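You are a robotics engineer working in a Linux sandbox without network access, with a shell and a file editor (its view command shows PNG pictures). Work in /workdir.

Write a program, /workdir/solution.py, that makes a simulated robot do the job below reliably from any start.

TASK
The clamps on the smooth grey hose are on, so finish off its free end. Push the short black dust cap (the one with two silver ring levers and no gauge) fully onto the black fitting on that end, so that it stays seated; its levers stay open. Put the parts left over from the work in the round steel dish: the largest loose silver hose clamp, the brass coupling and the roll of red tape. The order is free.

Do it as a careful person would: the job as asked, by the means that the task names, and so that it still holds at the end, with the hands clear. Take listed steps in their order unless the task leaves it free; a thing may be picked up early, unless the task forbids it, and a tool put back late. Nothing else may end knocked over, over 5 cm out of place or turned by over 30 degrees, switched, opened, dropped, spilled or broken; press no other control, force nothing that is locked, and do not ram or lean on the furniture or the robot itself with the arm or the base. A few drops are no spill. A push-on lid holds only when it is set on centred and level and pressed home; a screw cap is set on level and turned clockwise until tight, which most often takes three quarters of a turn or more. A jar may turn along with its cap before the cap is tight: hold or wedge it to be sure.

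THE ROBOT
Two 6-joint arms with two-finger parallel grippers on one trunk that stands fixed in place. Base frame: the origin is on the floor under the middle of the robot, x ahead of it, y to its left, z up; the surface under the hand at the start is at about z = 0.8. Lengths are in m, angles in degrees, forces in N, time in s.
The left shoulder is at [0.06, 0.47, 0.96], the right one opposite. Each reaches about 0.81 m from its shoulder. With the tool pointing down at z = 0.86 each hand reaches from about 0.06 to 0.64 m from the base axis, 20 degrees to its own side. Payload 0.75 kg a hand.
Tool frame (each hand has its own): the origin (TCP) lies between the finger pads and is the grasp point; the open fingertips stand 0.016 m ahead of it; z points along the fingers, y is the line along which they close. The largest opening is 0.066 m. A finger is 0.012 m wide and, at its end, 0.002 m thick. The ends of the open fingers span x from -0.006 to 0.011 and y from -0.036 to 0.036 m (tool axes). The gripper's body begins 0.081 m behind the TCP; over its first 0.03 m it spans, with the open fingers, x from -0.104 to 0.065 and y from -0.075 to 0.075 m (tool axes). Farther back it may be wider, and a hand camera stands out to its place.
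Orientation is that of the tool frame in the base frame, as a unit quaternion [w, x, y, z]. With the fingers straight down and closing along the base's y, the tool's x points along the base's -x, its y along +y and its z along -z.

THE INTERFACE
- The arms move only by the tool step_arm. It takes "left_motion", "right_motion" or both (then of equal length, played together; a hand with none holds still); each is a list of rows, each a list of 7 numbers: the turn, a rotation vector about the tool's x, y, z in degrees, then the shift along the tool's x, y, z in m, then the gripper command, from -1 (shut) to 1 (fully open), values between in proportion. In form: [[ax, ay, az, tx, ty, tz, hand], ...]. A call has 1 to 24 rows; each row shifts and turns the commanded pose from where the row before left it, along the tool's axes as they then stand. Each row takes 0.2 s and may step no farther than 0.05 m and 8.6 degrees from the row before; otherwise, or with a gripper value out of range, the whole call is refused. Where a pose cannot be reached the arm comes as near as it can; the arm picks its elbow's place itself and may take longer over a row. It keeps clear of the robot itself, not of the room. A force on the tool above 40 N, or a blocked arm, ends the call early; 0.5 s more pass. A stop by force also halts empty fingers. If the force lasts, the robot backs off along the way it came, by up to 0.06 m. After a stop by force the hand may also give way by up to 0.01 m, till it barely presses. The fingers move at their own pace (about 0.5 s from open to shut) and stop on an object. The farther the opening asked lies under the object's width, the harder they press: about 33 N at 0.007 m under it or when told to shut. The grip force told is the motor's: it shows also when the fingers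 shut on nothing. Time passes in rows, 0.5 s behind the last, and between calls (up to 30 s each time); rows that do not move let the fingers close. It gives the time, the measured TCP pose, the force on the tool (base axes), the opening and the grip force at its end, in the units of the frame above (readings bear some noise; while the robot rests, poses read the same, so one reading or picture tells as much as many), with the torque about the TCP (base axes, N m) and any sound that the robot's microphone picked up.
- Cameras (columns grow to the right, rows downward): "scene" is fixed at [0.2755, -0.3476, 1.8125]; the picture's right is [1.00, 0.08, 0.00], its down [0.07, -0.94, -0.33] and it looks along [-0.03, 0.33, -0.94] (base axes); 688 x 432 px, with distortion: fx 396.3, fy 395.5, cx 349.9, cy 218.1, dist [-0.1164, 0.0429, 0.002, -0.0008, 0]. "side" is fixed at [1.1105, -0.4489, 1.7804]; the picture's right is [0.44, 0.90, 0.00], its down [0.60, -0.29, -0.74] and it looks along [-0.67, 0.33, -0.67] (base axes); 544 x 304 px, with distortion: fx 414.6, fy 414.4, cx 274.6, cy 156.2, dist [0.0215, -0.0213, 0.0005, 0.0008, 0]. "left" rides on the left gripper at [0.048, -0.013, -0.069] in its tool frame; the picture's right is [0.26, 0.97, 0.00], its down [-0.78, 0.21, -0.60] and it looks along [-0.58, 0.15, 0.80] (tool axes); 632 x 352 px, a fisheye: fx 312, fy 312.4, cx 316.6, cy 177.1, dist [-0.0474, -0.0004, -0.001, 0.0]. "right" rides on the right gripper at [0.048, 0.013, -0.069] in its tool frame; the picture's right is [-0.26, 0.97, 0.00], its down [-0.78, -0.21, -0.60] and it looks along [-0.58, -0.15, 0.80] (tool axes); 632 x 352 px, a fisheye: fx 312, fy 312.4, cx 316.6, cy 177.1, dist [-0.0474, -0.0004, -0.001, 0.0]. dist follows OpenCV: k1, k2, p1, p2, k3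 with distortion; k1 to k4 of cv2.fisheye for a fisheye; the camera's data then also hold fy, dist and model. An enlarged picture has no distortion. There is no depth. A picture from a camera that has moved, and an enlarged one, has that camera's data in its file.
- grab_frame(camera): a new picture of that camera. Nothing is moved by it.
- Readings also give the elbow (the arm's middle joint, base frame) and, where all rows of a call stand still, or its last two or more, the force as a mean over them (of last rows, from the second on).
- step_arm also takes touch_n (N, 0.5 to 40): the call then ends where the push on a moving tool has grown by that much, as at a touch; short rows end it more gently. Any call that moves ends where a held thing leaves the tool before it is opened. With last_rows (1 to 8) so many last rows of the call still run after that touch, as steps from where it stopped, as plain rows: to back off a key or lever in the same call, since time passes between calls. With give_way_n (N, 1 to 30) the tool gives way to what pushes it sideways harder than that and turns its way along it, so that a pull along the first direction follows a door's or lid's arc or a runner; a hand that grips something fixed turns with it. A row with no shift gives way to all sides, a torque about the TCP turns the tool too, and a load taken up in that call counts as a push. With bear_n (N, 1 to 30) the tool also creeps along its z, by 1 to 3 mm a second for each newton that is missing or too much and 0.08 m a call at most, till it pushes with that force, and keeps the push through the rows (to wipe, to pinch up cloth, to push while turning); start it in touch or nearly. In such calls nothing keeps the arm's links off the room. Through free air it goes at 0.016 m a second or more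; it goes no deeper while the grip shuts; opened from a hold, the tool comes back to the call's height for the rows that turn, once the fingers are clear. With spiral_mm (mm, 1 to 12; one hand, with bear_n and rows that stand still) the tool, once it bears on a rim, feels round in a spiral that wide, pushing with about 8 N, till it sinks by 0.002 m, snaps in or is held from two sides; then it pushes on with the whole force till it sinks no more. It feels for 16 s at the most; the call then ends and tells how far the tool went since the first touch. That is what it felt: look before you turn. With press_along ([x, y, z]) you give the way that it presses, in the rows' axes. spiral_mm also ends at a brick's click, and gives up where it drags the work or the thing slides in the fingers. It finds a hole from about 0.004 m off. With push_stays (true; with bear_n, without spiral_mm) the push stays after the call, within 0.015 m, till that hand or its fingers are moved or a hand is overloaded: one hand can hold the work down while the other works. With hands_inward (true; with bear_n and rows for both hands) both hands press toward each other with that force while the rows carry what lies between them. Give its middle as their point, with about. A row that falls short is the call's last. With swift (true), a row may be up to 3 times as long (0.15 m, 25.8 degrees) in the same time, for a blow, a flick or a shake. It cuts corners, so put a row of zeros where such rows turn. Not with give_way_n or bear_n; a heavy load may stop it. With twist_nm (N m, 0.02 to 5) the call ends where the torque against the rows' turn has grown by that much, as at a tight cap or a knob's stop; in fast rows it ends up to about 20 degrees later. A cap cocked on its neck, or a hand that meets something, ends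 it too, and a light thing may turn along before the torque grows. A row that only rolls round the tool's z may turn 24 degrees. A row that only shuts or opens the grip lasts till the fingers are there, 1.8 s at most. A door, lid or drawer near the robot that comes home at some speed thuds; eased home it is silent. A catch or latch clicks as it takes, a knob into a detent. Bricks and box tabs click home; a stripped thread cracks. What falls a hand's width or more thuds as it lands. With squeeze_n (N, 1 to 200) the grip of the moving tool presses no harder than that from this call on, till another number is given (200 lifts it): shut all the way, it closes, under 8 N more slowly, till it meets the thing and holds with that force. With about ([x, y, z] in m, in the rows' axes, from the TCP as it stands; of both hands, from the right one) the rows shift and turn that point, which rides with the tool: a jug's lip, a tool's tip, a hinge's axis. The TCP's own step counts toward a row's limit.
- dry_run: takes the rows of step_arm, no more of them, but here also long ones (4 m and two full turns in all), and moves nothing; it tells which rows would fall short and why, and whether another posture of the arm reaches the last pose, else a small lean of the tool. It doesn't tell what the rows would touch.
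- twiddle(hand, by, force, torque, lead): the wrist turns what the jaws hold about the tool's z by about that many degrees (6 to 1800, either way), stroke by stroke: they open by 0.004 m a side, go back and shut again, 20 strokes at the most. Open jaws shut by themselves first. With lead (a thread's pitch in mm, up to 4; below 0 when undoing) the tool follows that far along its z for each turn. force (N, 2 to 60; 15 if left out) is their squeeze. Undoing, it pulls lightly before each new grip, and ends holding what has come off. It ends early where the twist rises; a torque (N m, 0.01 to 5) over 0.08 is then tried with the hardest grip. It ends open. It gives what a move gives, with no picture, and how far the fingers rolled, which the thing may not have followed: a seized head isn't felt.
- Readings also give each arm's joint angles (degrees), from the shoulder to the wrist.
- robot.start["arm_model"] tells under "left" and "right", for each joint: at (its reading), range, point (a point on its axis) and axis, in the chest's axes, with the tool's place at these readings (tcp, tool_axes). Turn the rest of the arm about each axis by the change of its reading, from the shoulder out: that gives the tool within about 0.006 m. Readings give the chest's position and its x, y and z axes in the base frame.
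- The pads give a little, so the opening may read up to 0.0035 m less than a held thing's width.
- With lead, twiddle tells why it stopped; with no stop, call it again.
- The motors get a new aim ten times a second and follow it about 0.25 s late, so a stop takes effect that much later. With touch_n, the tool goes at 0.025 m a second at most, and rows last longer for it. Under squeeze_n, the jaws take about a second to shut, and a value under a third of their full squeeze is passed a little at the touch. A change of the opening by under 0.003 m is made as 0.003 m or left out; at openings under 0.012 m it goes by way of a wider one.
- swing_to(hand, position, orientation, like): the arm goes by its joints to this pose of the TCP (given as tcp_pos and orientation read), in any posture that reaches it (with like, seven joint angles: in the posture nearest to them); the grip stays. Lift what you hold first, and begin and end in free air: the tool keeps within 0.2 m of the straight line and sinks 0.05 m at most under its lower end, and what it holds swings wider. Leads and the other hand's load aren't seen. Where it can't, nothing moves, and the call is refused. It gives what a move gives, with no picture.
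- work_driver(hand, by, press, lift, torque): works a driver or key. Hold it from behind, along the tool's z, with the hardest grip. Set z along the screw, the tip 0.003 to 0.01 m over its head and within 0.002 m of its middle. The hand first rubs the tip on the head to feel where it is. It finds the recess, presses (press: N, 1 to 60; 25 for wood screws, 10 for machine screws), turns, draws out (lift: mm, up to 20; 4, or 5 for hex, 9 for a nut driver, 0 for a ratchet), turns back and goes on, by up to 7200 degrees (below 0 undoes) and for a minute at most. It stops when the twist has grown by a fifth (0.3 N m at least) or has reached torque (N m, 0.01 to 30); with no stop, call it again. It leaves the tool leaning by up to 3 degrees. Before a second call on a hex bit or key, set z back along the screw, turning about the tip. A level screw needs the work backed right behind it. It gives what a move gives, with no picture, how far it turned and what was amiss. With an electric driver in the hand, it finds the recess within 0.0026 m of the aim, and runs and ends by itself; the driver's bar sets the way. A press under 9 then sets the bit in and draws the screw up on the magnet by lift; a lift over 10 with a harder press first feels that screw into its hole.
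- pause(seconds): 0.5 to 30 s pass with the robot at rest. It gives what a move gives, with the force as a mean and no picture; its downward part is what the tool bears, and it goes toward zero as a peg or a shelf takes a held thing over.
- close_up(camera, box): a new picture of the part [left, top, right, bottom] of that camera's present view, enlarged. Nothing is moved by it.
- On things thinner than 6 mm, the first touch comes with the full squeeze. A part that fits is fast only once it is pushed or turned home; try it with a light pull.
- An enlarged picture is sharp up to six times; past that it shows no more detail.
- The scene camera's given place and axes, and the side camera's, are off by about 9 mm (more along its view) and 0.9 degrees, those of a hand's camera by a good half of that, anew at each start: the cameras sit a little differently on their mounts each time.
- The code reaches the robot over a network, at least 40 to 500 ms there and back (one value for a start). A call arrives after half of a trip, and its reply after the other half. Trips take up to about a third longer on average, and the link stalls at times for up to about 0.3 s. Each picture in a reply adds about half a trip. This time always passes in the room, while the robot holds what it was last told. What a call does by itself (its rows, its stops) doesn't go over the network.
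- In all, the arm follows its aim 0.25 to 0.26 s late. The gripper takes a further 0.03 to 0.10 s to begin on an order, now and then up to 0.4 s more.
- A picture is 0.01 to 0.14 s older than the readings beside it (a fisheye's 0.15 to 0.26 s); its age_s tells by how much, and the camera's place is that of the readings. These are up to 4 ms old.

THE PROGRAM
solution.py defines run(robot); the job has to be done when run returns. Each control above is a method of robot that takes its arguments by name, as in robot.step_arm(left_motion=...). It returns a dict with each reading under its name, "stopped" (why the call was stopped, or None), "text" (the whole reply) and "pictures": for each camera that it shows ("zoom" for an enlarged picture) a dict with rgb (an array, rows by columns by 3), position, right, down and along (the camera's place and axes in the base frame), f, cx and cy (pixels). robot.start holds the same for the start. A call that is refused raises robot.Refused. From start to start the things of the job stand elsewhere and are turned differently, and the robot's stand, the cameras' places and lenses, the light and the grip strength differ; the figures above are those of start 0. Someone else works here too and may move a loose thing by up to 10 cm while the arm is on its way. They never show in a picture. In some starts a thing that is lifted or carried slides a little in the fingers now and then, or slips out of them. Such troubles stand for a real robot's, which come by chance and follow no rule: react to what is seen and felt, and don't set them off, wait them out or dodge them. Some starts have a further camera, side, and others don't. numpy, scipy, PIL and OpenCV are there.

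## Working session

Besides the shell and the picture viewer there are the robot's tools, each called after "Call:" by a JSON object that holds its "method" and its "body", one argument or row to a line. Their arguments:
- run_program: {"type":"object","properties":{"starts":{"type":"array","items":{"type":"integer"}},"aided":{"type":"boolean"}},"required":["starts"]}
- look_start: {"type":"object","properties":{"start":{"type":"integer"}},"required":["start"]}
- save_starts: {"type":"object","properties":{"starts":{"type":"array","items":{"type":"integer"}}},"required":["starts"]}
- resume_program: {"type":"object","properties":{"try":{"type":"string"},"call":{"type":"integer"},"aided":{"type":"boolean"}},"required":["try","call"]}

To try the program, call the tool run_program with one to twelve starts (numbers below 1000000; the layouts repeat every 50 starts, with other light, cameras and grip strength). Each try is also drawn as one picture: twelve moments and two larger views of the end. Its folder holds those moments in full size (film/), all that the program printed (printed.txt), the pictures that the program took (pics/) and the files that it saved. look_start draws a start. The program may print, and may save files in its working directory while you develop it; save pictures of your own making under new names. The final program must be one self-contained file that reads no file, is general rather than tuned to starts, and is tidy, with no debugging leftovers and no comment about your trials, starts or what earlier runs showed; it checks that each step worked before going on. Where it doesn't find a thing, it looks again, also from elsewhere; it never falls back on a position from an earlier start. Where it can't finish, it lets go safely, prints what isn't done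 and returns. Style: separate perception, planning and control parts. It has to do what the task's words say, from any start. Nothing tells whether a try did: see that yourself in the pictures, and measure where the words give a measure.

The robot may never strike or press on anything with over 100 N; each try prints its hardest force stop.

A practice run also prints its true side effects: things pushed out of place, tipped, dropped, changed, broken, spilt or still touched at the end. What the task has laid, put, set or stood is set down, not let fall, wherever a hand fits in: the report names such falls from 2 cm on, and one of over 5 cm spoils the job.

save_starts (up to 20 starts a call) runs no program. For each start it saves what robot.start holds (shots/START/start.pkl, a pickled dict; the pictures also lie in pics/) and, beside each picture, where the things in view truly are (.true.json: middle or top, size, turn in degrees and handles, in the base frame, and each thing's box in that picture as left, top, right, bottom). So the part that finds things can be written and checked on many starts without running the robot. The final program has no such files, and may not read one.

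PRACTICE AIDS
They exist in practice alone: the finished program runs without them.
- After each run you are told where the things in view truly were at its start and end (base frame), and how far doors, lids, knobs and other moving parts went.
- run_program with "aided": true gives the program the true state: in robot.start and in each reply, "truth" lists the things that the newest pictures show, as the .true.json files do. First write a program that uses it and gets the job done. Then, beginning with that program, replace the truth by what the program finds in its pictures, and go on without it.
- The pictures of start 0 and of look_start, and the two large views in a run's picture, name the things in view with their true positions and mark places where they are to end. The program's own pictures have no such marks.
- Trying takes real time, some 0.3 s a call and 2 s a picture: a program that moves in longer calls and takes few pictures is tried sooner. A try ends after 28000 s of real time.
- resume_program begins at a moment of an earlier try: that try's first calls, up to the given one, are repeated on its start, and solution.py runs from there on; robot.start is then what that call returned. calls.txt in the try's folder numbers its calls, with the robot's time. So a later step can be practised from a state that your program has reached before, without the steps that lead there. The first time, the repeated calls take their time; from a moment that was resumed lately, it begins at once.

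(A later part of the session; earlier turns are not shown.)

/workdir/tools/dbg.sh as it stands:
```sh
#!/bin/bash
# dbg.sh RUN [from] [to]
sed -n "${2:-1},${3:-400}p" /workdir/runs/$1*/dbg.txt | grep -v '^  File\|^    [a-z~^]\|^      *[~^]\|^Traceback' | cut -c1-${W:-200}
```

View /workdir/v/a.png

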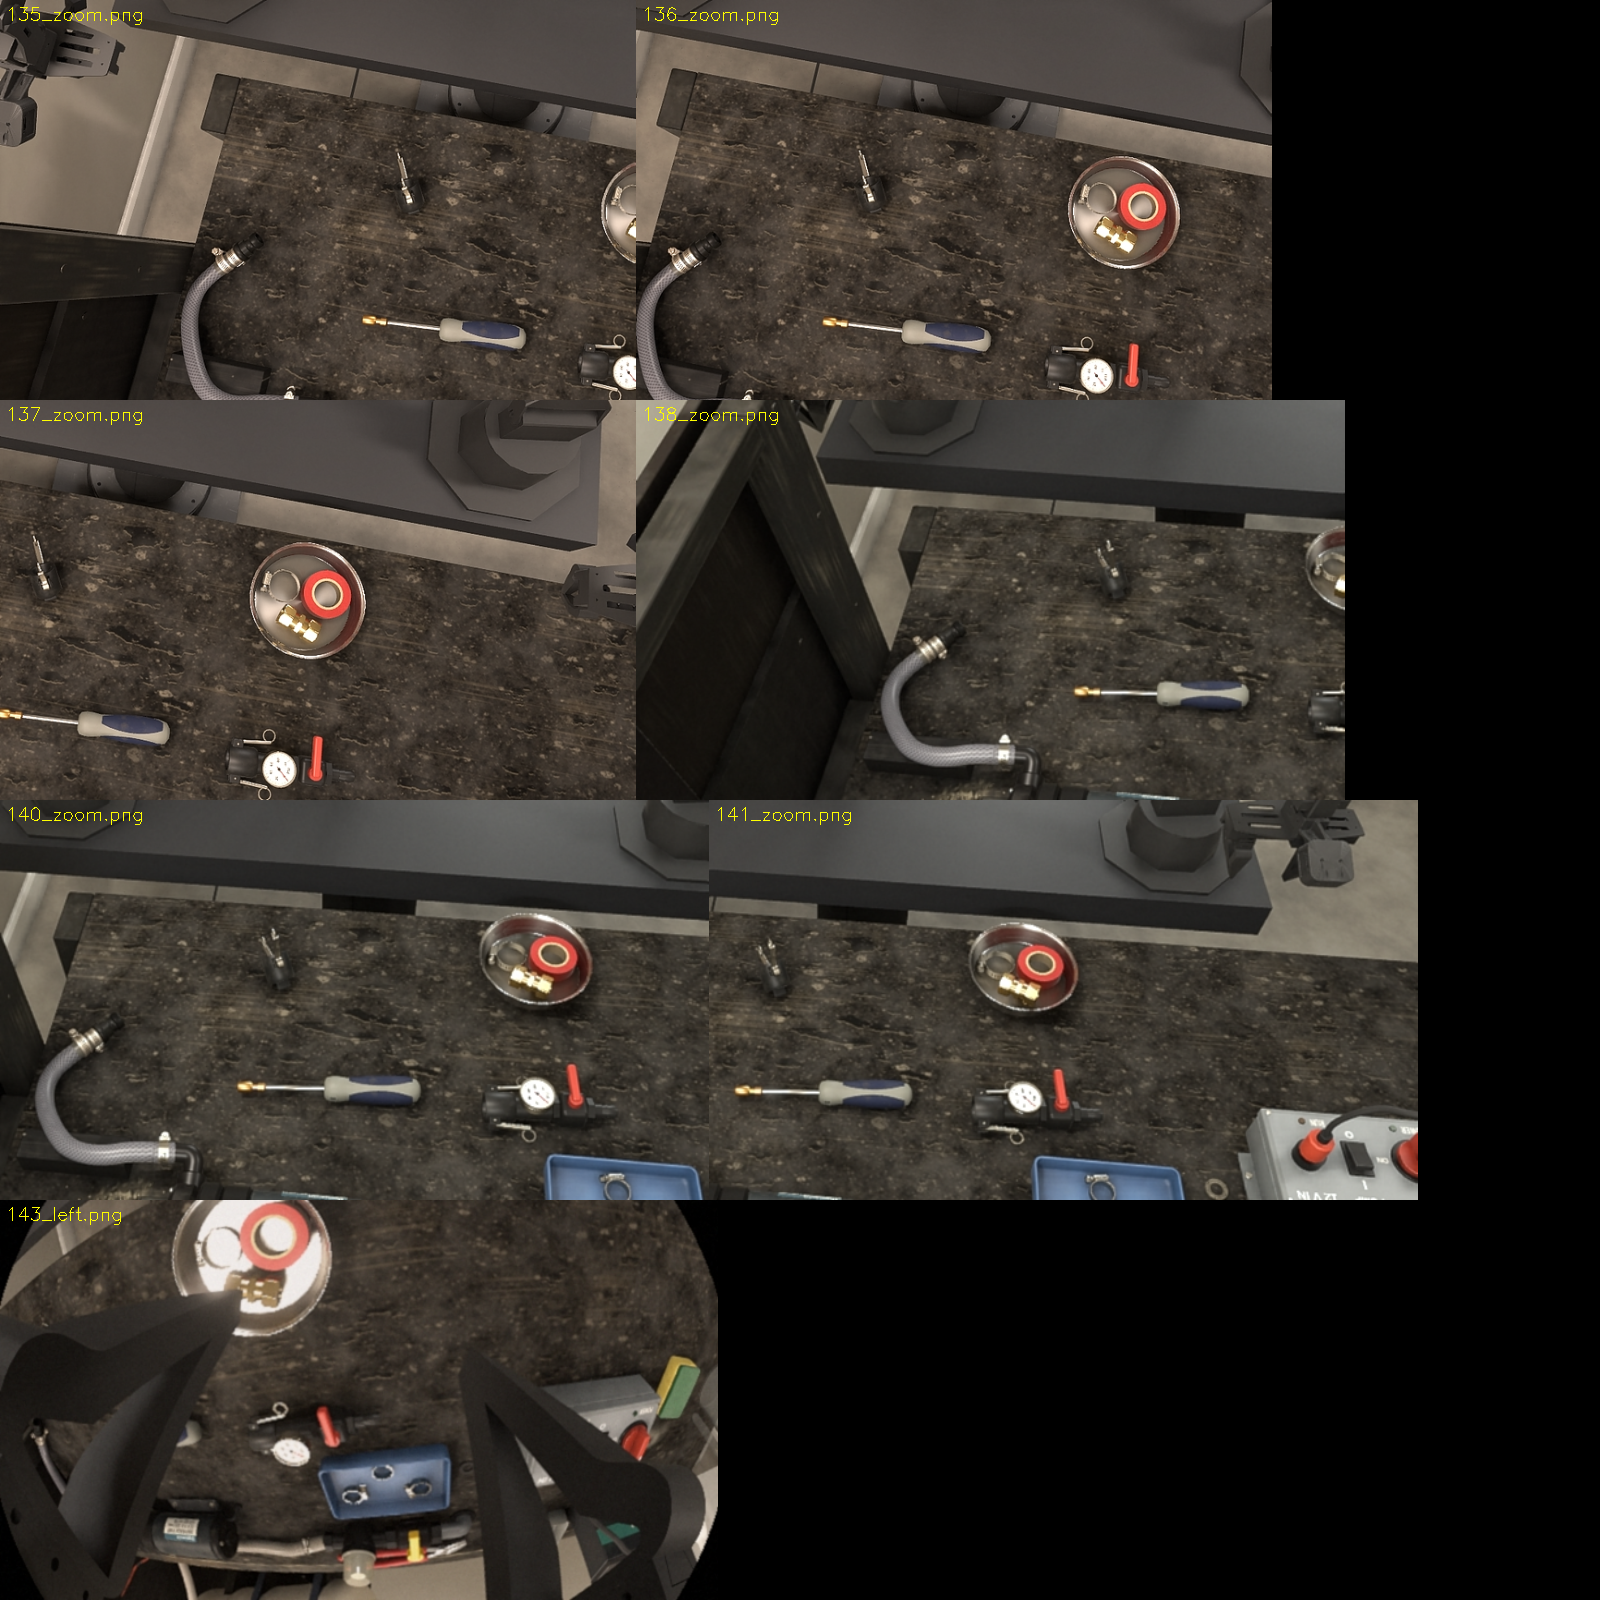

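```bash
cd /workdir; cat src/30_models.py src/35_survey.py src/38_kinds.py src/46_plan.py
```

```text
# ---------------------------------------------------------------------------
# Perception: the shapes of the things (mm)
# ---------------------------------------------------------------------------

def cap_model():
    """Origin in the middle of the mouth, x out of it, the open levers along y."""
    parts = [Lathe([(0, 13.45, 0.6), (0, 17.5), (-0.2, 17.85, 0.5), (-0.5, 18), (-34, 18), (-36, 17.1, 0.5),
                    (-37, 14.9), (-37, 0), (-27.3, 0), (-27.3, 12.3), (-1.85, 12.3)]),
             block((-48, -1.2, -8.4), (-37, 1.2, 8.4), weight=0.7)]
    bar = [(-1.55, -3.5), (-1, -4.1), (1, -4.1), (1.55, -3.5), (1.55, 3.5), (1, 4.1), (-1, 4.1), (-1.55, 3.5)]
    wire = [(0.65 * np.cos(a), 8 + 0.65 * np.sin(a)) for a in np.radians(np.arange(0, 360, 60))]
    for side in (Pose(), Pose(R=turn((1, 0, 0), 180))):
        parts += [block((-17.4, 16.6, 5.3), (-4.5, 25.1, 7.6), side, weight=0.7),
                  block((-17.4, 16.6, -7.6), (-4.5, 25.1, -5.3), side, weight=0.7),
                  disc(-8.7, 8.7, 1.0, side @ upright_at(-11, 20.55), crease=1.0, weight=2.0),
                  disc(-4.6, 4.6, 4.95, side @ upright_at(-14.15, 23.3), crease=0.3),
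                  Prism([(0, *p) for p in bar], [(39.1, *p) for p in bar],
                        side @ frame(mm(-6.8, 21.3, 0), heading(50.1)), ends=False),
                  Lathe(wire, side @ upright_at(22.9, 44.7), weight=0.6)]
    return parts


def fitting_model():
    """Origin at the plug's tip, x out of it; with the two clamps and the hose's end."""
    parts = [Lathe([(0, 8.1, 0.7), (0, 10.8, 0.5), (-3, 12.05), (-8.45, 12.05, 0.7), (-10.4, 10.1), (-12.4, 9.1),
                    (-14.4, 9.1), (-16.4, 10.1), (-18.4, 12.05, 0.6), (-25.9, 12.05, 0.4), (-27, 14.3),
                    (-29.7, 15.45), (-30.8, 15.45), (-33.5, 14.3), (-34.7, 11.5), (-34.7, 11.2), (-68, 11.2),
                    (-68, 0), (-20, 0), (-20, 8.1)]),
             Lathe([(-35.3, 11.2), (-35.3, 11.95, 1.0), (-46.6, 11.95, 1.0), (-46.6, 11.2)], weight=1.3),
             Lathe([(-50.7, 9), (-50.7, 13.6, 1.0), (-61.8, 13.6, 1.0), (-61.8, 9)], Pose(mm(0, 1.65, -0.5)))]
    for roll, x, y in ((-14, -56.3, 19.5), (-105, -41, 17.2)):
        screw = Pose(R=turn((1, 0, 0), roll)) @ upright_at(x, y)
        parts += [disc(8.2, 13.8, 4.5, screw, crease=0.5, weight=0.7), disc(-6.7, 8.2, 4.4, screw, weight=0.5)]
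    return parts


def tape_model():
    """Like the other loose things, it has its origin on the bench under its middle."""
    return [Lathe([(19, 17.1, 1.0), (19, 20.2, 1.0), (19, 31, 0.8), (0, 31), (0, 17.1)], upright_at(0, 0))]


def coupling_model():
    """The hull of its two nuts, along x."""
    parts = []
    for end, radius, step in ((25.2, 15.3, 60), (26, 13.8, 30)):
        section = [(radius * np.cos(a), 13.5 + radius * np.sin(a)) for a in np.radians(np.arange(30, 390, step))]
        parts.append(Prism([(-end, *p) for p in section], [(end, *p) for p in section]))
    return parts


def clamp_model():
    """The screw lies on the side of x."""
    screw = frame(mm(24, 0, 5.5), (0, 1, 0))
    return [Lathe([(11, 19.2, 1.0), (11, 20, 1.0), (0, 20), (0, 19.2)], upright_at(0, 0)),
            disc(-8, 8, 4.6, screw, crease=0.5), disc(12, 18, 4.3, screw, crease=0.5)]


def dish_model():
    return [Lathe([(42, 73.5), (42, 75), (0, 66), (0, 0), (11, 0), (11, 63.5, 1.0)], upright_at(0, 0))]


def fingers_model(opening):
    """Both fingers, in the tool frame."""
    parts = []
    for s in (1, -1):
        at = Pose((0, s * opening / 2, 0))
        root = [(-23.4, s * 5.4, -42), (18.7, s * 5.4, -42), (18.7, s * 26.8, -42), (-23.4, s * 26.8, -42)]
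        tip = [(-3.2, 0, 17), (6.8, 0, 17), (6.8, s * 2, 17), (-3.2, s * 2, 17)]
        window = [((0.8, s * 1.6, -1), (x, s * 5, -38)) for x in (-12, 8.3)]
        parts += [Prism(root, tip, at, crease=0.3, ends=False), Marks(window, at),
                  disc(5.4, 28, 12, at @ frame(mm(20, 0, -59), (0, s, 0)), weight=0),
                  block((-28, s * 5.6, -70), (20, s * 28, -42), at, weight=0)]
    return parts


# ---------------------------------------------------------------------------
# Perception: finding things on the bench
# ---------------------------------------------------------------------------

BENCH = 0.8
EDGE_NORMALS = range(0, 180, 30)


def round_kernel(radius):
    return cv2.getStructuringElement(cv2.MORPH_ELLIPSE, (2 * radius + 1, 2 * radius + 1))


def ramp(values, low, high):
    return np.clip((values - low) / (high - low), 0, 1).astype(np.float32)


def colour_planes(rgb, seen):
    """How red, golden, blue and light each pixel is beside the picture's usual colour."""
    r, g, b = np.moveaxis(np.log(cv2.GaussianBlur(rgb.astype(np.float32), (0, 0), 0.7) + 12), -1, 0)
    red, yellow, light = ((p - np.median(p[seen])) * seen for p in (r - g, g - b, (r + g + b) / 3))
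    return {"red": ramp(red, 0.25, 0.45), "blue": ramp(-yellow - red, 0.05, 0.14), "light": light,
            "gold": ramp(yellow + 0.5 * red, 0.13, 0.27) * ramp(yellow - 0.5 * red, 0.0, 0.08)}


class BrassFitter:
    """Like EdgeFitter, for a convex model of prisms: matches its extent to that of the largest golden patch."""

    WAYS = np.array([heading(degrees)[:2] for degrees in range(0, 360, 10)])

    def __init__(self, parts, view, guess, spreads, others=()):
        self.parts, self.view, self.guess, self.others = parts, view, guess, others
        self.corners = np.concatenate([part.pose(part.corners) for part in parts])
        self.spreads = in_units(spreads)

    def patch(self):
        gold = colour_planes(self.view.rgb, self.view.rgb.max(2) > 0)["gold"] > 0.9
        gold = cv2.morphologyEx(gold.astype(np.uint8), cv2.MORPH_OPEN, round_kernel(3))
        gold = cv2.morphologyEx(gold, cv2.MORPH_CLOSE, round_kernel(9))
        patches = cv2.findContours(gold, cv2.RETR_EXTERNAL, cv2.CHAIN_APPROX_SIMPLE)[0]
        return max(patches, key=cv2.contourArea)[:, 0] if patches else np.zeros((1, 2), np.int32)

    def pose(self, stray):
        return self.guess @ Pose.from_vector(stray * self.spreads)

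    def reaches(self, stray):
        """How far each corner lies along each way in the picture."""
        return self.view.project(self.pose(stray)(self.corners)) @ self.WAYS.T

    def solve(self):
        """The best pose, and its score by how well the patch's extent and size agree with it."""
        patch, pixels_per_mm = self.patch(), self.view.scale(self.guess.p) * MM
        extent = (patch @ self.WAYS.T).max(0)

        def misses(stray):
            return ((self.reaches(stray).max(0) - extent) / pixels_per_mm)[seen]

        def residuals(stray):
            return np.r_[0.6 * np.arcsinh(misses(stray) / noise), stray]

        best = np.zeros(6)
        for noise in (6, 2, 0.7):
            seen = in_sight(self.pose(best)(self.corners), self.view, self.others)[self.reaches(best).argmax(0)]
            best = least_squares(residuals, best).x
        met = np.exp(-(misses(best) / 1.5) ** 2).sum() / max(seen.sum(), len(seen) / 2)
        hull = cv2.convexHull(np.float32(self.view.project(self.pose(best)(self.corners))))
        return self.pose(best), float(met + min(cv2.contourArea(patch) / cv2.contourArea(hull), 1)) / 2


class TopView:
    """Part of the bench as from straight above, a pixel to the millimetre: rows run along x, columns along y."""

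    LEVEL = BENCH + 0.016

    def __init__(self, view, low, high, hidden=()):
        self.eye = view.pose.p
        grid = np.meshgrid(np.arange(low[0], high[0], MM), np.arange(low[1], high[1], MM), [self.LEVEL], indexing="ij")
        self.places = np.concatenate(grid, -1)
        pixels = view.project(self.places)
        clear = np.ones(view.rgb.shape[:2], np.uint8)
        for points in hidden:
            cv2.fillConvexPoly(clear, cv2.convexHull(np.round(view.project(points)).astype(np.int32)), 0)
        self.rgb = sample(view.rgb, pixels)
        self.seen = view.shows(pixels) & (sample(clear, pixels) > 0) & (self.rgb.max(2) > 0)
        self.planes = planes = colour_planes(self.rgb, self.seen if self.seen.any() else ~self.seen)
        light = planes["light"]
        gleam = np.minimum(cv2.morphologyEx(light, cv2.MORPH_TOPHAT, round_kernel(6)), light + 0.2)
        planes.update(gleam=ramp(gleam, 0.25, 0.6), pale=ramp(light, 0.15, 0.45), bright=ramp(light, 0.4, 0.8))
        planes["near gleam"] = cv2.dilate(planes["gleam"], round_kernel(1))
        planes["gold"] = cv2.morphologyEx(planes["gold"], cv2.MORPH_CLOSE, round_kernel(7))
        inner = cv2.erode(np.uint8(self.seen), round_kernel(3))
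        slope = np.dstack(np.gradient(cv2.GaussianBlur(light, (0, 0), 1.0))) * inner[..., None]
        for normal in EDGE_NORMALS:
            across, along = np.moveaxis(np.abs(slope @ turn(UP, normal)[:2, :2]), -1, 0)
            planes[f"edge {normal}"] = cv2.dilate(ramp(across - 1.5 * along, 0.02, 0.07), round_kernel(3))

    def find(self, pattern, allowed):
        """The pose at which the pattern matches best among the allowed places, and how well."""
        best, barred = (-np.inf, None, None), ~allowed(self.places)
        for yaw, kernels in pattern.kernels.items():
            scores = sum(cv2.filter2D(self.planes[name], -1, kernel, borderType=cv2.BORDER_CONSTANT)
                         for name, kernel in kernels.items())
            scores = cv2.GaussianBlur(scores, (0, 0), 0.8) - 2 * barred
            if scores.max() > best[0]:
                best = (float(scores.max()), np.unravel_index(scores.argmax(), scores.shape), yaw)
        score, cell, yaw = best
        ray = self.places[cell] - self.eye
        x, y, _ = self.eye + ray * (BENCH + pattern.level - self.eye[2]) / ray[2]
        return frame((x, y, BENCH), heading(yaw)), score


class Pattern:
    """A thing's looks from above: (plane, weight, strokes) each; a stroke is (x0, y0, x1, y1, near, far) in mm
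    and covers what lies between those distances from the line."""

    def __init__(self, level, yaws, *regions):
        self.level, self.regions = level * MM, regions
        self.radius = int(max(max(map(abs, s[:4])) + s[5] for *_, strokes in regions for s in strokes)) + 8
        self.kernels = {yaw: self.drawn(yaw) for yaw in yaws}

    def drawn(self, yaw):
        span = np.arange(-self.radius, self.radius + 1.0)
        grid = np.dstack(np.meshgrid(span, span, indexing="ij")) @ turn(UP, yaw)[:2, :2]
        kernels = {}
        for name, weight, strokes in self.regions:
            covered = np.zeros(grid.shape[:2], bool)
            for x0, y0, x1, y1, near, far in strokes:
                line, offset = np.array([x1 - x0, y1 - y0]), grid - (x0, y0)
                share = np.clip(offset @ line / max(line @ line, 1e-9), 0, 1)
                distance = np.linalg.norm(offset - share[..., None] * line, axis=2)
                covered |= (distance >= near) & (distance <= far)
            kernels[name] = kernels.get(name, 0) + np.float32(covered * weight / covered.sum())
        return kernels


def ring(near, far, x=0.0, y=0.0):
    return x, y, x, y, near, far


TAPE_LOOKS = Pattern(17, [0], ("red", 1, [ring(22, 29)]), ("red", -1, [ring(0, 12)]), ("red", -1, [ring(38, 45)]))
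COUPLING_LOOKS = Pattern(14, range(0, 180, 10),
                         ("gold", 1, [(-20, y, 20, y, 0, 5) for y in (-7, 0, 7)]),
                         ("gold", -1, [(-14, 0, 14, 0, 20, 28)]))
CLAMP_LOOKS = Pattern(11, range(0, 360, 15),
                      ("near gleam", 0.8, [ring(19, 20.2)]), ("pale", 0.2, [(24, -6, 24, 15, 0, 3)]),
                      ("pale", -0.6, [ring(0, 15)]), ("gleam", -0.6, [ring(24, 29)]), ("red", -1, [ring(22, 29)]))
DISH_LOOKS = Pattern(42, [0], ("pale", 0.25, [ring(0, 70)]), ("pale", -0.25, [ring(86, 94)]),
                     *[(f"edge {normal}", 0.125, [ring(0, 1.5, *77 * heading(normal + half + offset)[:2])
                                                  for half in (0, 180) for offset in range(-14, 15, 2)])
                       for normal in EDGE_NORMALS])
CAP_LOOKS = Pattern(20, range(0, 360, 6),
                    ("near gleam", 0.55, [(-4, s * 24.5, 17, s * 50, 0, 1) for s in (1, -1)]),
                    ("near gleam", 0.3, [ring(7.4, 8.6, 22.9, s * 44.7) for s in (1, -1)]),
                    ("near gleam", 0.15, [ring(0, 3, -14, s * 23.5) for s in (1, -1)]),
                    ("gleam", -0.7, [(-25, 0, 20, 0, 0, 14)] + [(-14, s * 34, 3, s * 54, 0, 4) for s in (1, -1)]))
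FITTING_LOOKS = Pattern(26, range(0, 360, 8),
                        ("bright", 0.55, [(-41, -5, -41, 5, 0, 4), (-56, -6, -56, 6, 0, 4)]),
                        ("blue", 0.45, [(-76, 0, -90, 0, 0, 7)]),
                        ("pale", -0.5, [(-22, 0, -5, 0, 0, 9)]),
                        ("pale", -0.5, [(-85, s * 28, -10, s * 28, 0, 3) for s in (1, -1)]))


@dataclass(eq=False)
class Kind:
    """A thing of the job. Its footprint lists upright cylinders (x, y, radius, top), in mm."""

    name: str
    parts: list
    looks: Pattern
    footprint: list
    least_match: float
    least_fit: float
    rest: Pose = Pose()
    fitter: type = EdgeFitter
    yaw_spread: float = 1.0

    def cylinders(self, pose):
        table = np.array(self.footprint) * MM
        foot = pose.p[2] - self.rest.p[2]
        return np.column_stack([pose(table[:, :3] * (1, 1, 0))[:, :2], table[:, 2], foot + table[:, 3]])


TAPE = Kind("red tape", tape_model(), TAPE_LOOKS, [(0, 0, 31, 19)], 0.6, 0.35)
COUPLING = Kind("brass coupling", coupling_model(), COUPLING_LOOKS, [(x, 0, 17, 27) for x in (-13, 0, 13)], 0.6, 0.4,
                fitter=BrassFitter, yaw_spread=7)
CLAMP = Kind("wide clamp", clamp_model(), CLAMP_LOOKS, [(0, 0, 21, 11), (24, -3, 6, 11), (24, 13, 6, 11)], 0.55, 0.33,
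             yaw_spread=10)
DISH = Kind("dish", dish_model(), DISH_LOOKS, [(0, 0, 75, 42)], 0.56, 0.3)
CAP = Kind("dust cap", cap_model(), CAP_LOOKS,
           [(-12, 0, 27, 36), (-32, 0, 19, 36)] + [(x, s * y, r, 23) for s in (1, -1)
                                                   for x, y, r in ((3, 33, 9), (21, 46, 11))],
           0.62, 0.28, rest=Pose(mm(0, 0, 18)), yaw_spread=5)
FITTING = Kind("hose fitting", fitting_model(), FITTING_LOOKS, [(-15, 0, 18, 35), (-50, 0, 26, 45), (-100, 0, 30, 60)],
               0.7, 0.3, rest=frame(mm(0, 0, 21), (1, 0, 0.09)), yaw_spread=6)
LEFTOVERS = (COUPLING, CLAMP, TAPE)
KINDS = (DISH, FITTING, CAP, *LEFTOVERS)


# ---------------------------------------------------------------------------
# Planning: holds, and places to set things down
# ---------------------------------------------------------------------------

REACH = 0.572  # from shoulder to wrist, with something to spare
RELAY_COST = 5
DISH_FLOOR = 0.0135
CAP_WIDTHS = mm(31, 41)
SLOTS = {COUPLING: mm(36, 6, 0), CLAMP: mm(-3, -35, 0), TAPE: mm(-20, 20, 0)}  # from the dish's middle


def wrist(hand):
    return hand((0, 0, -0.2))


def stretch(arm, hand):
    return float(np.linalg.norm(wrist(hand) - arm.shoulder))


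def lean(hand):
    return angle_between(hand.R[:, 2], -UP)


def homeward(arm, point):
    """The bearing from a point to the arm's shoulder."""
    return bearing(arm.shoulder - point) % 360


def twist(arm, hand):
    """How far the camera's side is turned away from the shoulder."""
    return wrap(bearing(turn_onto(hand.R[:, 2], -UP) @ hand.R[:, 0]) - homeward(arm, wrist(hand)))


def effort(arm, hand):
    """How awkward a pose is for the arm; infinite beyond its reach."""
    far, turned = stretch(arm, hand), abs(twist(arm, hand))
    return np.inf if far > REACH or turned > 135 else turned / 60 + max(far - 0.55, 0) / 0.015


def within_reach(arm, hand):
    """The pose, drawn toward the shoulder as far as the arm needs it."""
    return hand.shifted(heading(homeward(arm, wrist(hand))) * max(stretch(arm, hand) - REACH - 0.01, 0) * 1.05)


def backed(hand, distance):
    return hand @ Pose((0, 0, -distance))


def swing(arm, start, goal, share):
    """A pose between two others, turning the way round that the wrist can go."""
    sides = [homeward(arm, wrist(hand)) + twist(arm, hand) for hand in (start, goal)]
    upright = hand_pose(start.p + share * (goal.p - start.p), sides[0] + share * (sides[1] - sides[0]))
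    return upright.turned(turn_onto(-UP, start.R[:, 2] + share * (goal.R[:, 2] - start.R[:, 2])))


def parked(arm):
    return hand_pose((0.29, 0.5 * arm.side, 1.03), 180)


def lookout(arm, point, back=0.05, height=0.14):
    """A pose from which the hand's camera sees a place on the bench."""
    side = homeward(arm, point)
    p = np.r_[point[:2], BENCH + height] + back * heading(side)
    poses = [hand_pose(p, side, pitch) for pitch in range(0, 25, 4)]
    return within_reach(arm, next((hand for hand in poses if stretch(arm, hand) < REACH), poses[-1]))


def hand_points(opening):
    """The hand's outermost points, in the tool frame."""
    half = opening / 2 / MM
    fingers = [(x, half + 2 + 0.42 * (17 - z), z) for z in (17, 8, -2, -12, -22, -32, -42)
               for x in (-3.2 - 0.34 * (17 - z), 1.8, 6.8 + 0.2 * (17 - z))]
    body = [(64, 30, -56), (64, 0, -56), (28, 75, -81), (-28, 75, -81), (-111, 30, -96)]
    return np.array([(x, s * y, z) for x, y, z in fingers + body for s in (1, -1)]) * MM


def footprints(places):
    """The upright cylinders (x, y, radius, top) that cover things at their poses."""
    return np.concatenate([np.zeros((0, 4))] + [kind.cylinders(pose) for kind, pose in places.items()])


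def clearance(points, cylinders):
    """How far a set of points keeps from upright cylinders; sets may be stacked."""
    if not len(cylinders):
        return np.ones(points.shape[:-2])
    beside = apart(points[..., None, :2], cylinders[:, :2]) - cylinders[:, 2]
    return np.maximum(beside, points[..., 2:] - cylinders[:, 3]).min((-1, -2))


def footprint_gap(own, cylinders):
    """How far a footprint keeps from upright cylinders; footprints may be stacked."""
    if not len(cylinders):
        return np.ones(own.shape[:-2])
    return (apart(own[..., None, :2], cylinders[:, :2]) - own[..., 2:3] - cylinders[:, 2]).min((-1, -2))


@dataclass
class Hold:
    """A hand's pose in a thing's frame, the opening to come with, the widths it should read, and its drawback."""

    hand: Pose
    opening: float
    widths: tuple
    drawback: float = 0.0


def bench_holds(places, opening, widths, gap, most_pitch=32, rolls=(0,), drawback=0.0):
    """Holds at these (point, camera side), with the finger tips a gap above the bench; in mm."""
    tips = np.array([(x, y, 17) for x in (-3.2, 6.8) for y in (-opening / 2, opening / 2)]) * MM
    holds = []
    for (point, side), pitch, roll in product(places, range(-most_pitch, most_pitch + 1, 8), rolls):
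        hand = hand_pose(mm(*point), side, pitch, roll)
        hand = hand @ Pose((-1.8 * MM, 0, (gap * MM - hand(tips)[:, 2].min()) / hand.R[2, 2]))
        holds.append(Hold(hand, opening * MM, mm(*widths), drawback))
    return holds


def cap_holds(leans):
    """Holds on the closed end, behind the levers, at these (camera side, pitch)."""
    return [Hold(Pose(R=turn((1, 0, 0), roll)) @ hand_pose(mm(-33, 0, 6 + abs(roll) / 8), side, pitch),
                 0.056, CAP_WIDTHS) for side, pitch in leans for roll in (0, 8, -8)]


HOLDS = {
    TAPE: bench_holds([(24 * heading(side + s * 90) + 12 * UP, side) for side in range(0, 360, 20) for s in (1, -1)],
                      34, (9, 23), 4, most_pitch=24),
    COUPLING: bench_holds([((0, 0, 13.5), side) for side in (90, 270)], 66, (47, 55), 4.5)
    + bench_holds(product([(-18, 0, 13.5), (18, 0, 13.5)], (0, 180)), 47, (24, 34), 3.5, rolls=(0, 10, -10), drawback=2),
    CLAMP: bench_holds([((0, 0, 6), side + offset) for side in (0, 180) for offset in range(-20, 41, 10)],
                       58, (32, 48), 1.5)
    + bench_holds([((4.3, 0, 6), side) for side in (90, 270)], 64, (43, 53), 1.5, drawback=1.5),
    CAP: cap_holds(product((0, 180), range(-24, 25, 8))),
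}
HANDOVER_HOLDS = cap_holds([(0, 18), (0, 25)])


def hold_cost(arm, hold, pose, obstacles):
    """How poor a hold is, by the arm's effort, the hand's lean and the room round it; infinite where it won't do."""
    hand = pose @ hold.hand
    cost = hold.drawback + effort(arm, hand) + lean(hand) / 10
    room = clearance(hand(hand_points(hold.opening)), obstacles) if np.isfinite(cost) else 1.0
    return cost + max(0.012 - room, 0) / 0.0015 if room > -0.003 else np.inf


def plan_holds(arm, holds, pose, obstacles):
    """Those of the holds that this arm can take on a thing at this pose, the best first."""
    costs = [hold_cost(arm, hold, pose, obstacles) for hold in holds]
    return [holds[i] for i in np.argsort(costs) if np.isfinite(costs[i])]


def plan_worker(taker, helper, kind, pose, wanted, obstacles):
    """The arm that goes for a thing first: the one that is to have it, unless the other gets at it far better."""
    own, helped = (min(hold_cost(arm, hold, pose, obstacles) for hold in holds)
                   for arm, holds in ((taker, wanted), (helper, HOLDS[kind])))
    return helper if helped + RELAY_COST < own else taker


def resting(kind, held, tilt):
    """The hand that sets a held thing on the level at the origin, with the thing tilted by this rotation."""
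    pose = Pose(R=tilt) @ kind.rest
    dip = max(r * MM * np.hypot(*tilt[2, :2]) - tilt[2, :2] @ mm(x, y) for x, y, r, _ in kind.footprint)
    return (pose @ held.inv()).shifted(dip * UP)


def plan_drop(arm, load, dish, contents):
    """The hand pose that sets a leftover on the dish's floor near its slot, clear of the wall and the contents."""
    level = load.held.inv()
    tilt = turn(np.cross(level.R[:, 2], -UP), max(lean(level) - 10, 0))
    present = footprints(contents)
    reserved = footprints({**contents, TAPE: Pose(SLOTS[TAPE])} if TAPE not in (load.kind, *contents) else contents)
    spots = np.array([(x, y, 0) for x, y in product(np.arange(-42, 43, 2), repeat=2) if np.hypot(x, y) < 43]) * MM
    best, least = None, np.inf
    for yaw in range(0, 360, 10):
        hand = Pose((0, 0, BENCH + DISH_FLOOR), turn(UP, yaw)) @ resting(load.kind, load.held, tilt)
        own = load.kind.cylinders(hand @ load.held) + np.c_[spots, spots[:, 2]][:, None]
        points = hand(hand_points(load.width + 0.012)) + spots[:, None]
        height = points[..., 2] - BENCH
        wall = np.maximum(0.059 + 0.34 * height - apart(points, np.zeros(3)), height - 0.044).min(1)
        rim = (0.063 - apart(own[..., :2], np.zeros(2)) - own[..., 2]).min(1)
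        wants = ((wall, 12, 3.0), (rim, 7, 2.0), (clearance(points, present), 8, 1.5),
                 (footprint_gap(own, reserved), 10, 1.0), (footprint_gap(own, present), 6, 1.5))
        costs = sum(weight * np.maximum(wanted - room / MM, 0) ** 2 / wanted for room, wanted, weight in wants)
        costs += apart(spots + (hand @ load.held).p, SLOTS[load.kind]) / 0.004
        goal = hand.shifted(dish.p - BENCH * UP + spots[costs.argmin()])
        if costs.min() + effort(arm, goal) < least:
            best, least = goal, costs.min() + effort(arm, goal)
    return best


def free_spots(bench, obstacles):
    """Places clear of the obstacles on the stretch of bench that these footprints span, and how good they are."""
    rims = np.concatenate([ball(np.array([x, y, 0]), radius) for x, y, radius, _ in bench])
    hull = cv2.convexHull(np.float32(rims[:, :2]))
    grid = product(*(np.arange(low, high, 0.012) for low, high in zip(rims.min(0), rims.max(0)[:2])))
    spots = np.array([(x, y, BENCH) for x, y in grid])
    inside = np.array([cv2.pointPolygonTest(hull, (x, y), True) for x, y, _ in spots])
    room = clearance(spots[:, None], obstacles)
    free = (inside > 0.015) & (room > 0.035)
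    return spots[free], (np.minimum(room, 0.06) + 2 * np.minimum(inside, 0.035))[free]


def plan_relay(giver, taker, kind, pose, wanted, bench, obstacles):
    """The giver's hold on a thing, and the pose to set it down in so that the taker can get a wanted hold."""
    spots, merit = free_spots(bench, obstacles)
    merit -= np.maximum(np.maximum(apart(spots, giver.shoulder), apart(spots, taker.shoulder)), 0.55)
    holds = plan_holds(giver, HOLDS[kind], pose, obstacles)
    for spot in spots[np.argsort(-merit)[:80]]:
        places = [Pose(spot, turn(UP, homeward(giver, spot) - homeward(giver, pose.p) + bearing(pose.R[:, 0]) + yaw))
                  @ kind.rest for yaw in (0, 30, -30, 60, -60, 90, -90)]
        places = [there for there in places if footprint_gap(kind.cylinders(there), obstacles) > 0.012]
        options = [(hold_cost(giver, hold, there, obstacles) + 4 * rank / len(holds), hold, there)
                   for there in places for rank, hold in enumerate(holds)]
        for cost, hold, there in sorted(options, key=lambda option: option[0])[:5]:
            beyond = there.shifted(-0.015 * heading(homeward(taker, spot)))
            if cost < 10 and plan_holds(taker, wanted, beyond, obstacles):
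                return hold, there
    return None


# ---------------------------------------------------------------------------
# Planning: the cap and the hose
# ---------------------------------------------------------------------------

SEAT_DEPTH = 0.023
MEETING = frame((0.38, -0.10, 0.94), heading(-62) - 0.15 * UP)
HOSE_HOLD = Hold(hand_pose(mm(-44, 0, 10), 180, -10, -12), 0.055, mm(19, 29))


def end_on(cap):
    """The hold from behind on the cap's closed end, one finger above it and one below."""
    axis = cap.R[:, 0]
    return frame(cap(mm(-31, 0, 0)), np.cross(UP, axis), axis)


def facing(plug, gap):
    """The cap's pose with its mouth this far before the plug's tip."""
    return frame(plug((gap, 0, 0)), -plug.R[:, 0])


def laying_flat(arm, goal):
    """Poses by which the hand comes from pointing down to pointing outward, within the arm's own plane."""
    out = heading(bearing(goal.p - arm.shoulder))
    upright = hand_pose(arm.shoulder + 0.40 * out + 0.04 * UP, bearing(out) + 90)
    return upright, Pose(arm.shoulder + 0.53 * out + 0.02 * UP, turn(np.cross(out, UP), 82) @ upright.R)


def side_bend(arm, hand):
    """How far a hand that points outward is turned clockwise from its arm's plane."""
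    return wrap(homeward(arm, wrist(hand)) - bearing(-hand.R[:, 2]))


def plan_draw(pusher, hand, plug):
    """Hand poses that lift the hose's end and bend it round, as little as lets the pushing arm seat the cap.
    That arm's wrist is to stay bent, as it can't be steered where it is straight."""
    side = bearing(plug.R[:, 0]) + 180
    for length in np.arange(0.085, 0.156, 0.005):
        way = length * heading(92)
        for yaw in range(18, 31):
            stages = ((0.05, 0.035, 3, -12), (0.52, 0.04, 15, -5), (1, 0.04, 28, 0), (1, 0.04, 17, 0))
            path = [hand_pose(hand.p + share * way + lift * UP, side - share * yaw, pitch, roll)
                    for share, lift, pitch, roll in stages]
            seated = end_on(facing(path[-1] @ hand_pose(HOSE_HOLD.hand.p, 180, -6).inv(), -SEAT_DEPTH))
            if side_bend(pusher, seated) > 15:
                break
        if stretch(pusher, seated) < REACH:
            break
    return path


def plan_lift(plug):
    """How much higher a drooping plug has to be for the pushing hand to keep clear of the bench."""
    return float(np.clip(BENCH + 0.145 - wrist(end_on(facing(plug, -SEAT_DEPTH)))[2], 0, 0.03))
```

```bash
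cd /workdir; grep -H "slipped" runs/*/printed.txt | grep "While" | cut -c1-140; ls runs | sed 's/_start.*//' | sort | uniq -c | tr '\n' ' '; grep -il "left the\|leaves the\|slipped" runs/*/calls.txt | tr '\n' ' '
```

```text
runs/024_start34/printed.txt:While dealing with the brass coupling: the brass coupling slipped out of the left hand.
runs/027_start34/printed.txt:While dealing with the brass coupling: the brass coupling slipped out of the left hand.
runs/029_start34/printed.txt:While dealing with the brass coupling: the brass coupling slipped out of the left hand.
runs/029_start8/printed.txt:While dealing with the wide clamp: the wide clamp slipped out of the left hand.
runs/029_start8/printed.txt:While dealing with the dust cap: the hose fitting slipped out of the right hand.
runs/032_start73/printed.txt:While dealing with the brass coupling: the brass coupling slipped out of the left hand.
runs/032_start84/printed.txt:While dealing with the wide clamp: the wide clamp slipped out of the left hand.
runs/033_start13/printed.txt:While dealing with the dust cap: the dust cap slipped out of the left hand.
runs/033_start16/printed.txt:While dealing with the dust cap: the hose fitting slipped out of the right hand.
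runs/033_start3/printed.txt:While dealing with the dust cap: the dust cap slipped out of the right hand.
      1 003       1 004       1 005       1 006       1 007       1 008       2 009       1 010       1 011       1 012       1 013       1 014       1 015       1 016       1 017       6 018       1 019       1 020       1 021       4 022       4 023       6 024       1 025       1 026       1 027       1 028       4 029       6 030       9 031       6 032       4 033 
```

```bash
cd /workdir; W=170 tools/dbg.sh 033_start15 | grep -v '^  fit' | tail -75
```

```text
[57] inspect L tape
     [59] spot: {tape: 0.99, cap: 0.45}(0.328 -0.073 0.800 y0 p0)
     [68] close_on: L p[ 0.35  -0.061  0.822] off[-1. -1. -2.] w13.3 q[61. 50. 58.  2. 56.  0.] s0.555 lean 15 twist 1 err [1.4 0.  0.1] fz3
     [77] lower: True(0.374 0.357 0.839 y120 p-10)[ 1.3 -2.   3. ]
     [78] let_go: L p[0.373 0.358 0.837] off[-4.  6. -8.] w25.2 q[ 16.   8. 128.  11.  38. -53.] s0.317
     [83] look_in_dish: coupling(0.032 0.006 0.814 y94 p-1) clamp(-0.009 -0.024 0.818 y-97 p0) tape(-0.015 0.027 0.814 y4 p-0)
[83] hand_over 
[84] inspect R cap
     [86] spot: {cap: 0.78}(0.353 0.052 0.818 y180 p0)
     [100] close_on: R p[0.372 0.043 0.827] off[ 1.  2. -4.] w36.7 q[ 63.  46.  66. -17.  50.  74.] s0.537 lean 23 twist -65 err [ 0.7  0.  -0.1] fz3
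     [119] let_go: R p[ 0.366 -0.071  0.942] off[-1. -0. 11.] w58.1 q[ 43.  26.  79.  27.  70. -83.] s0.503
[121] inspect R fitting
     [124] spot: {fitting: 0.86}(0.484 -0.202 0.821 y128 p5)
     [137] close_on: R p[ 0.488 -0.226  0.828] off[ 4.  0. 11.] w22.4 q[  34.   40.   76.  -12.   69. -100.] s0.512 lean 12 twist 105 err [-0.7  0.   0.7] fz-1
[138] draw_hose 
     [149] draw_hose: R p[ 0.485 -0.141  0.867] off[ 4. 10. 27.] w22.4 q[ 32.  41.  66.  18.  72. -88.] s0.538(0.469 -0.102 0.874 y113 p22) held[-42.7  -1.8   6. ]
[149] insert 
     [154] measure: mouth [ 48.6   1.1 -10.8] axis [-0.9  1.2] L p[ 0.442 -0.04   0.899] off[ 1. -2. -0.] w37.1 q[ 48.  37.  92. -49. -22. -56.] s0.460
     [156] measure: mouth [28.6  1.   0.7] axis [0.5 0.1] L p[ 0.451 -0.061  0.902] off[ 0. -2. -2.] w37.1 q[ 49.  40.  85. -61. -19. -43.] s0.484
FAULT drop left
   MISHAP in measure the right hand lost sight of the dust cap
While dealing with the dust cap: the right hand lost sight of the dust cap.
[160] part_hands 
   MISHAP in part_hands the dust cap slipped out of the left hand
[162] part_hands 
[164] lay_hose_back 
     [171] let_go: R p[ 0.488 -0.224  0.827] off[ 1. -2.  1.] w44.2 q[  34.   40.   76.  -12.   69. -100.] s0.511
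[175] look_round [cap fitting] [cap]
     [179] search: {fitting: 0.87, cap: 0.94} dish(0.368 0.322 0.800 y-0 p-1) fitting(0.481 -0.200 0.821 y136 p5) cap(0.493 -0.025 0.818 y-66 p0)
[179] hand_over 
[179] inspect L cap
     [181] spot: {cap: 0.91}(0.476 -0.029 0.818 y-60 p0)
   MISHAP in close_on the left hand lost sight of the dust cap
While dealing with the dust cap: the left hand lost sight of the dust cap.
[185] look_round [cap fitting] [cap]
     [190] search: {fitting: 0.85, cap: 0.94} dish(0.368 0.322 0.800 y-0 p-1) fitting(0.476 -0.205 0.821 y144 p5) cap(0.493 -0.025 0.818 y-66 p0)
[190] hand_over 
[190] inspect L cap
     [193] spot: {cap: 0.91}(0.476 -0.032 0.818 y-60 p0)
     [206] close_on: L p[ 0.461 -0.002  0.825] off[-1.  1. -6.] w36.4 q[ 47.  48.  63.  11.  47. -20.] s0.545 lean 24 twist -13 err [ 1.7 -0.  -0.2] fz2
     [213] lower: True(0.314 0.022 0.823 y109 p-24)[ 1.3 -3.4  3.1]
     [214] let_go: L p[0.314 0.021 0.821] off[-3.  4. -9.] w50.3 q[ 58.  30.  99.  11.  27. -21.] s0.436
[216] inspect R cap
     [219] spot: {cap: 0.79}(0.333 0.008 0.818 y-78 p0)
     [231] close_on: R p[0.311 0.034 0.822] off[ 1.  1. -3.] w36.0 q[ 60.  41.  76.  14.  48. -52.] s0.511 lean 19 twist 44 err [ 1.9  0.  -0.3] fz2
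     [246] let_go: R p[ 0.363 -0.07   0.941] off[ 1. -0. 11.] w58.1 q[ 43.  26.  79.  28.  70. -84.] s0.502
[248] inspect R fitting
     [251] spot: {fitting: 0.86}(0.486 -0.206 0.821 y128 p5)
     [263] close_on: R p[ 0.488 -0.23   0.826] off[ 5.  1. 13.] w26.9 q[  34.   40.   75.  -13.   71. -101.] s0.514 lean 14 twist 106 err [ 0.5  0.  -1.3] fz-1
[264] draw_hose 
     [275] draw_hose: R p[ 0.484 -0.146  0.864] off[ 6. 10. 30.] w26.9 q[ 31.  40.  68.  18.  71. -88.] s0.533(0.468 -0.110 0.871 y114 p20) held[-40.3  -0.3   4.7]
[275] insert 
     [280] measure: mouth [39.1 -3.3  1. ] axis [-0.2  0.7] L p[ 0.447 -0.059  0.902] off[-2. -0. -4.] w38.1 q[ 49.  39.  88. -47. -20. -52.] s0.475
     [282] measure: mouth [29.2  1.4 -1.9] axis [ 0.2 -0.5] L p[ 0.447 -0.068  0.896] off[-1. -2. -3.] w38.1 q[ 50.  40.  86. -49. -19. -50.] s0.483
     [284] measure: mouth [21.6 -0.4 -1. ] axis [ 0.3 -0.6] L p[ 0.452 -0.074  0.894] off[-2. -3. -3.] w38.1 q[ 50.  42.  83. -51. -18. -47.] s0.491
     [287] measure: mouth [14.4  0.4 -2.1] axis [-2.1  3.2] L p[ 0.455 -0.08   0.892] off[-2. -2. -3.] w38.1 q[ 50.  43.  81. -48. -18. -50.] s0.496
     [289] measure: mouth [10.2  1.6 -1.2] axis [-2.1  3.3] L p[ 0.455 -0.085  0.892] off[-1. -2. -2.] w38.1 q[ 51.  44.  80. -49. -18. -49.] s0.500
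     [291] measure: mouth [ 5.7  0.8 -0.4] axis [-1.9  3.5] L p[ 0.458 -0.088  0.891] off[-0. -2. -2.] w38.1 q[ 51.  45.  78. -51. -17. -47.] s0.504
     [293] measure: mouth [ 2.7  0.1 -0.5] axis [-2.1  3.7] L p[ 0.46 -0.09  0.89] off[-1. -2. -2.] w38.1 q[ 51.  46.  78. -52. -17. -46.] s0.507
     [295] measure: mouth [-0.5 -0.3  0.7] axis [-2.2  3.6] L p[ 0.461 -0.093  0.89 ] off[-1. -3. -3.] w38.1 q[ 51.  46.  76. -53. -17. -45.] s0.510
     [298] measure: mouth [-5.6 -0.1 -0.7] axis [-3.   4.8] L p[ 0.463 -0.097  0.887] off[-1. -2. -2.] w38.1 q[ 51.  47.  75. -54. -16. -44.] s0.514
     [300] measure: mouth [-11.3  -0.5  -0. ] axis [-1.9  4.9] L p[ 0.466 -0.102  0.885] off[-2. -2. -3.] w38.1 q[ 51.  48.  73. -55. -16. -42.] s0.519
     [303] measure: mouth [-15.2  -0.7  -0.5] axis [-2.   5.1] L p[ 0.467 -0.106  0.884] off[-2. -2. -4.] w38.1 q[ 51.  49.  72. -56. -16. -41.] s0.523
     [305] measure: mouth [-19.   -1.   -1.4] axis [-1.7  4.7] L p[ 0.469 -0.11   0.882] off[-2. -2. -4.] w38.1 q[ 51.  50.  70. -58. -15. -39.] s0.528
     [306] bear: g0 f=8/8 L[1. 1. 2.] R[23.  4. -3.] R p[ 0.484 -0.144  0.866] off[-7. 18. 19.] w26.9 q[ 32.  40.  68.  17.  70. -88.] s0.533
     [307] bear: g[2.5 1.  0. ] f=14/14 L[-3. 13.  6.] R[  9. -11.  -8.] R p[ 0.484 -0.144  0.867] off[-11.  29.  25.] w26.9 q[ 32.  40.  68.  17.  70. -88.] s0.533
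     [308] bear: g[3.  1.2 0. ] f=19/19 L[-8. 22. 10.] R[  4. -20. -12.] R p[ 0.483 -0.143  0.866] off[-16.  38.  29.] w26.9 q[ 32.  40.  68.  17.  70. -88.] s0.533
[308] rock 
   [309] step_arm  ['heard: snap']
     [310] bear: g0 f=0/0 L[ 1.  1. -3.] R[ 5.  2. -8.] R p[ 0.482 -0.143  0.866] off[ 1.  7. 15.] w26.9 q[ 32.  40.  68.  17.  70. -88.] s0.533
     [311] let_go: L p[ 0.47  -0.112  0.88 ] off[-2. -2. 10.] w65.6 q[ 52.  50.  69. -59. -13. -36.] s0.530
[311] part_hands 
[314] lay_hose_back 
     [321] let_go: R p[ 0.49  -0.234  0.826] off[ 1. -1.  5.] w49.0 q[  34.   40.   75.  -13.   71. -101.] s0.513
     [333] look_in_dish: coupling(0.028 0.009 0.818 y89 p-1) clamp(-0.003 -0.031 0.818 y-104 p0) tape(-0.016 0.025 0.814 y5 p-0)
```

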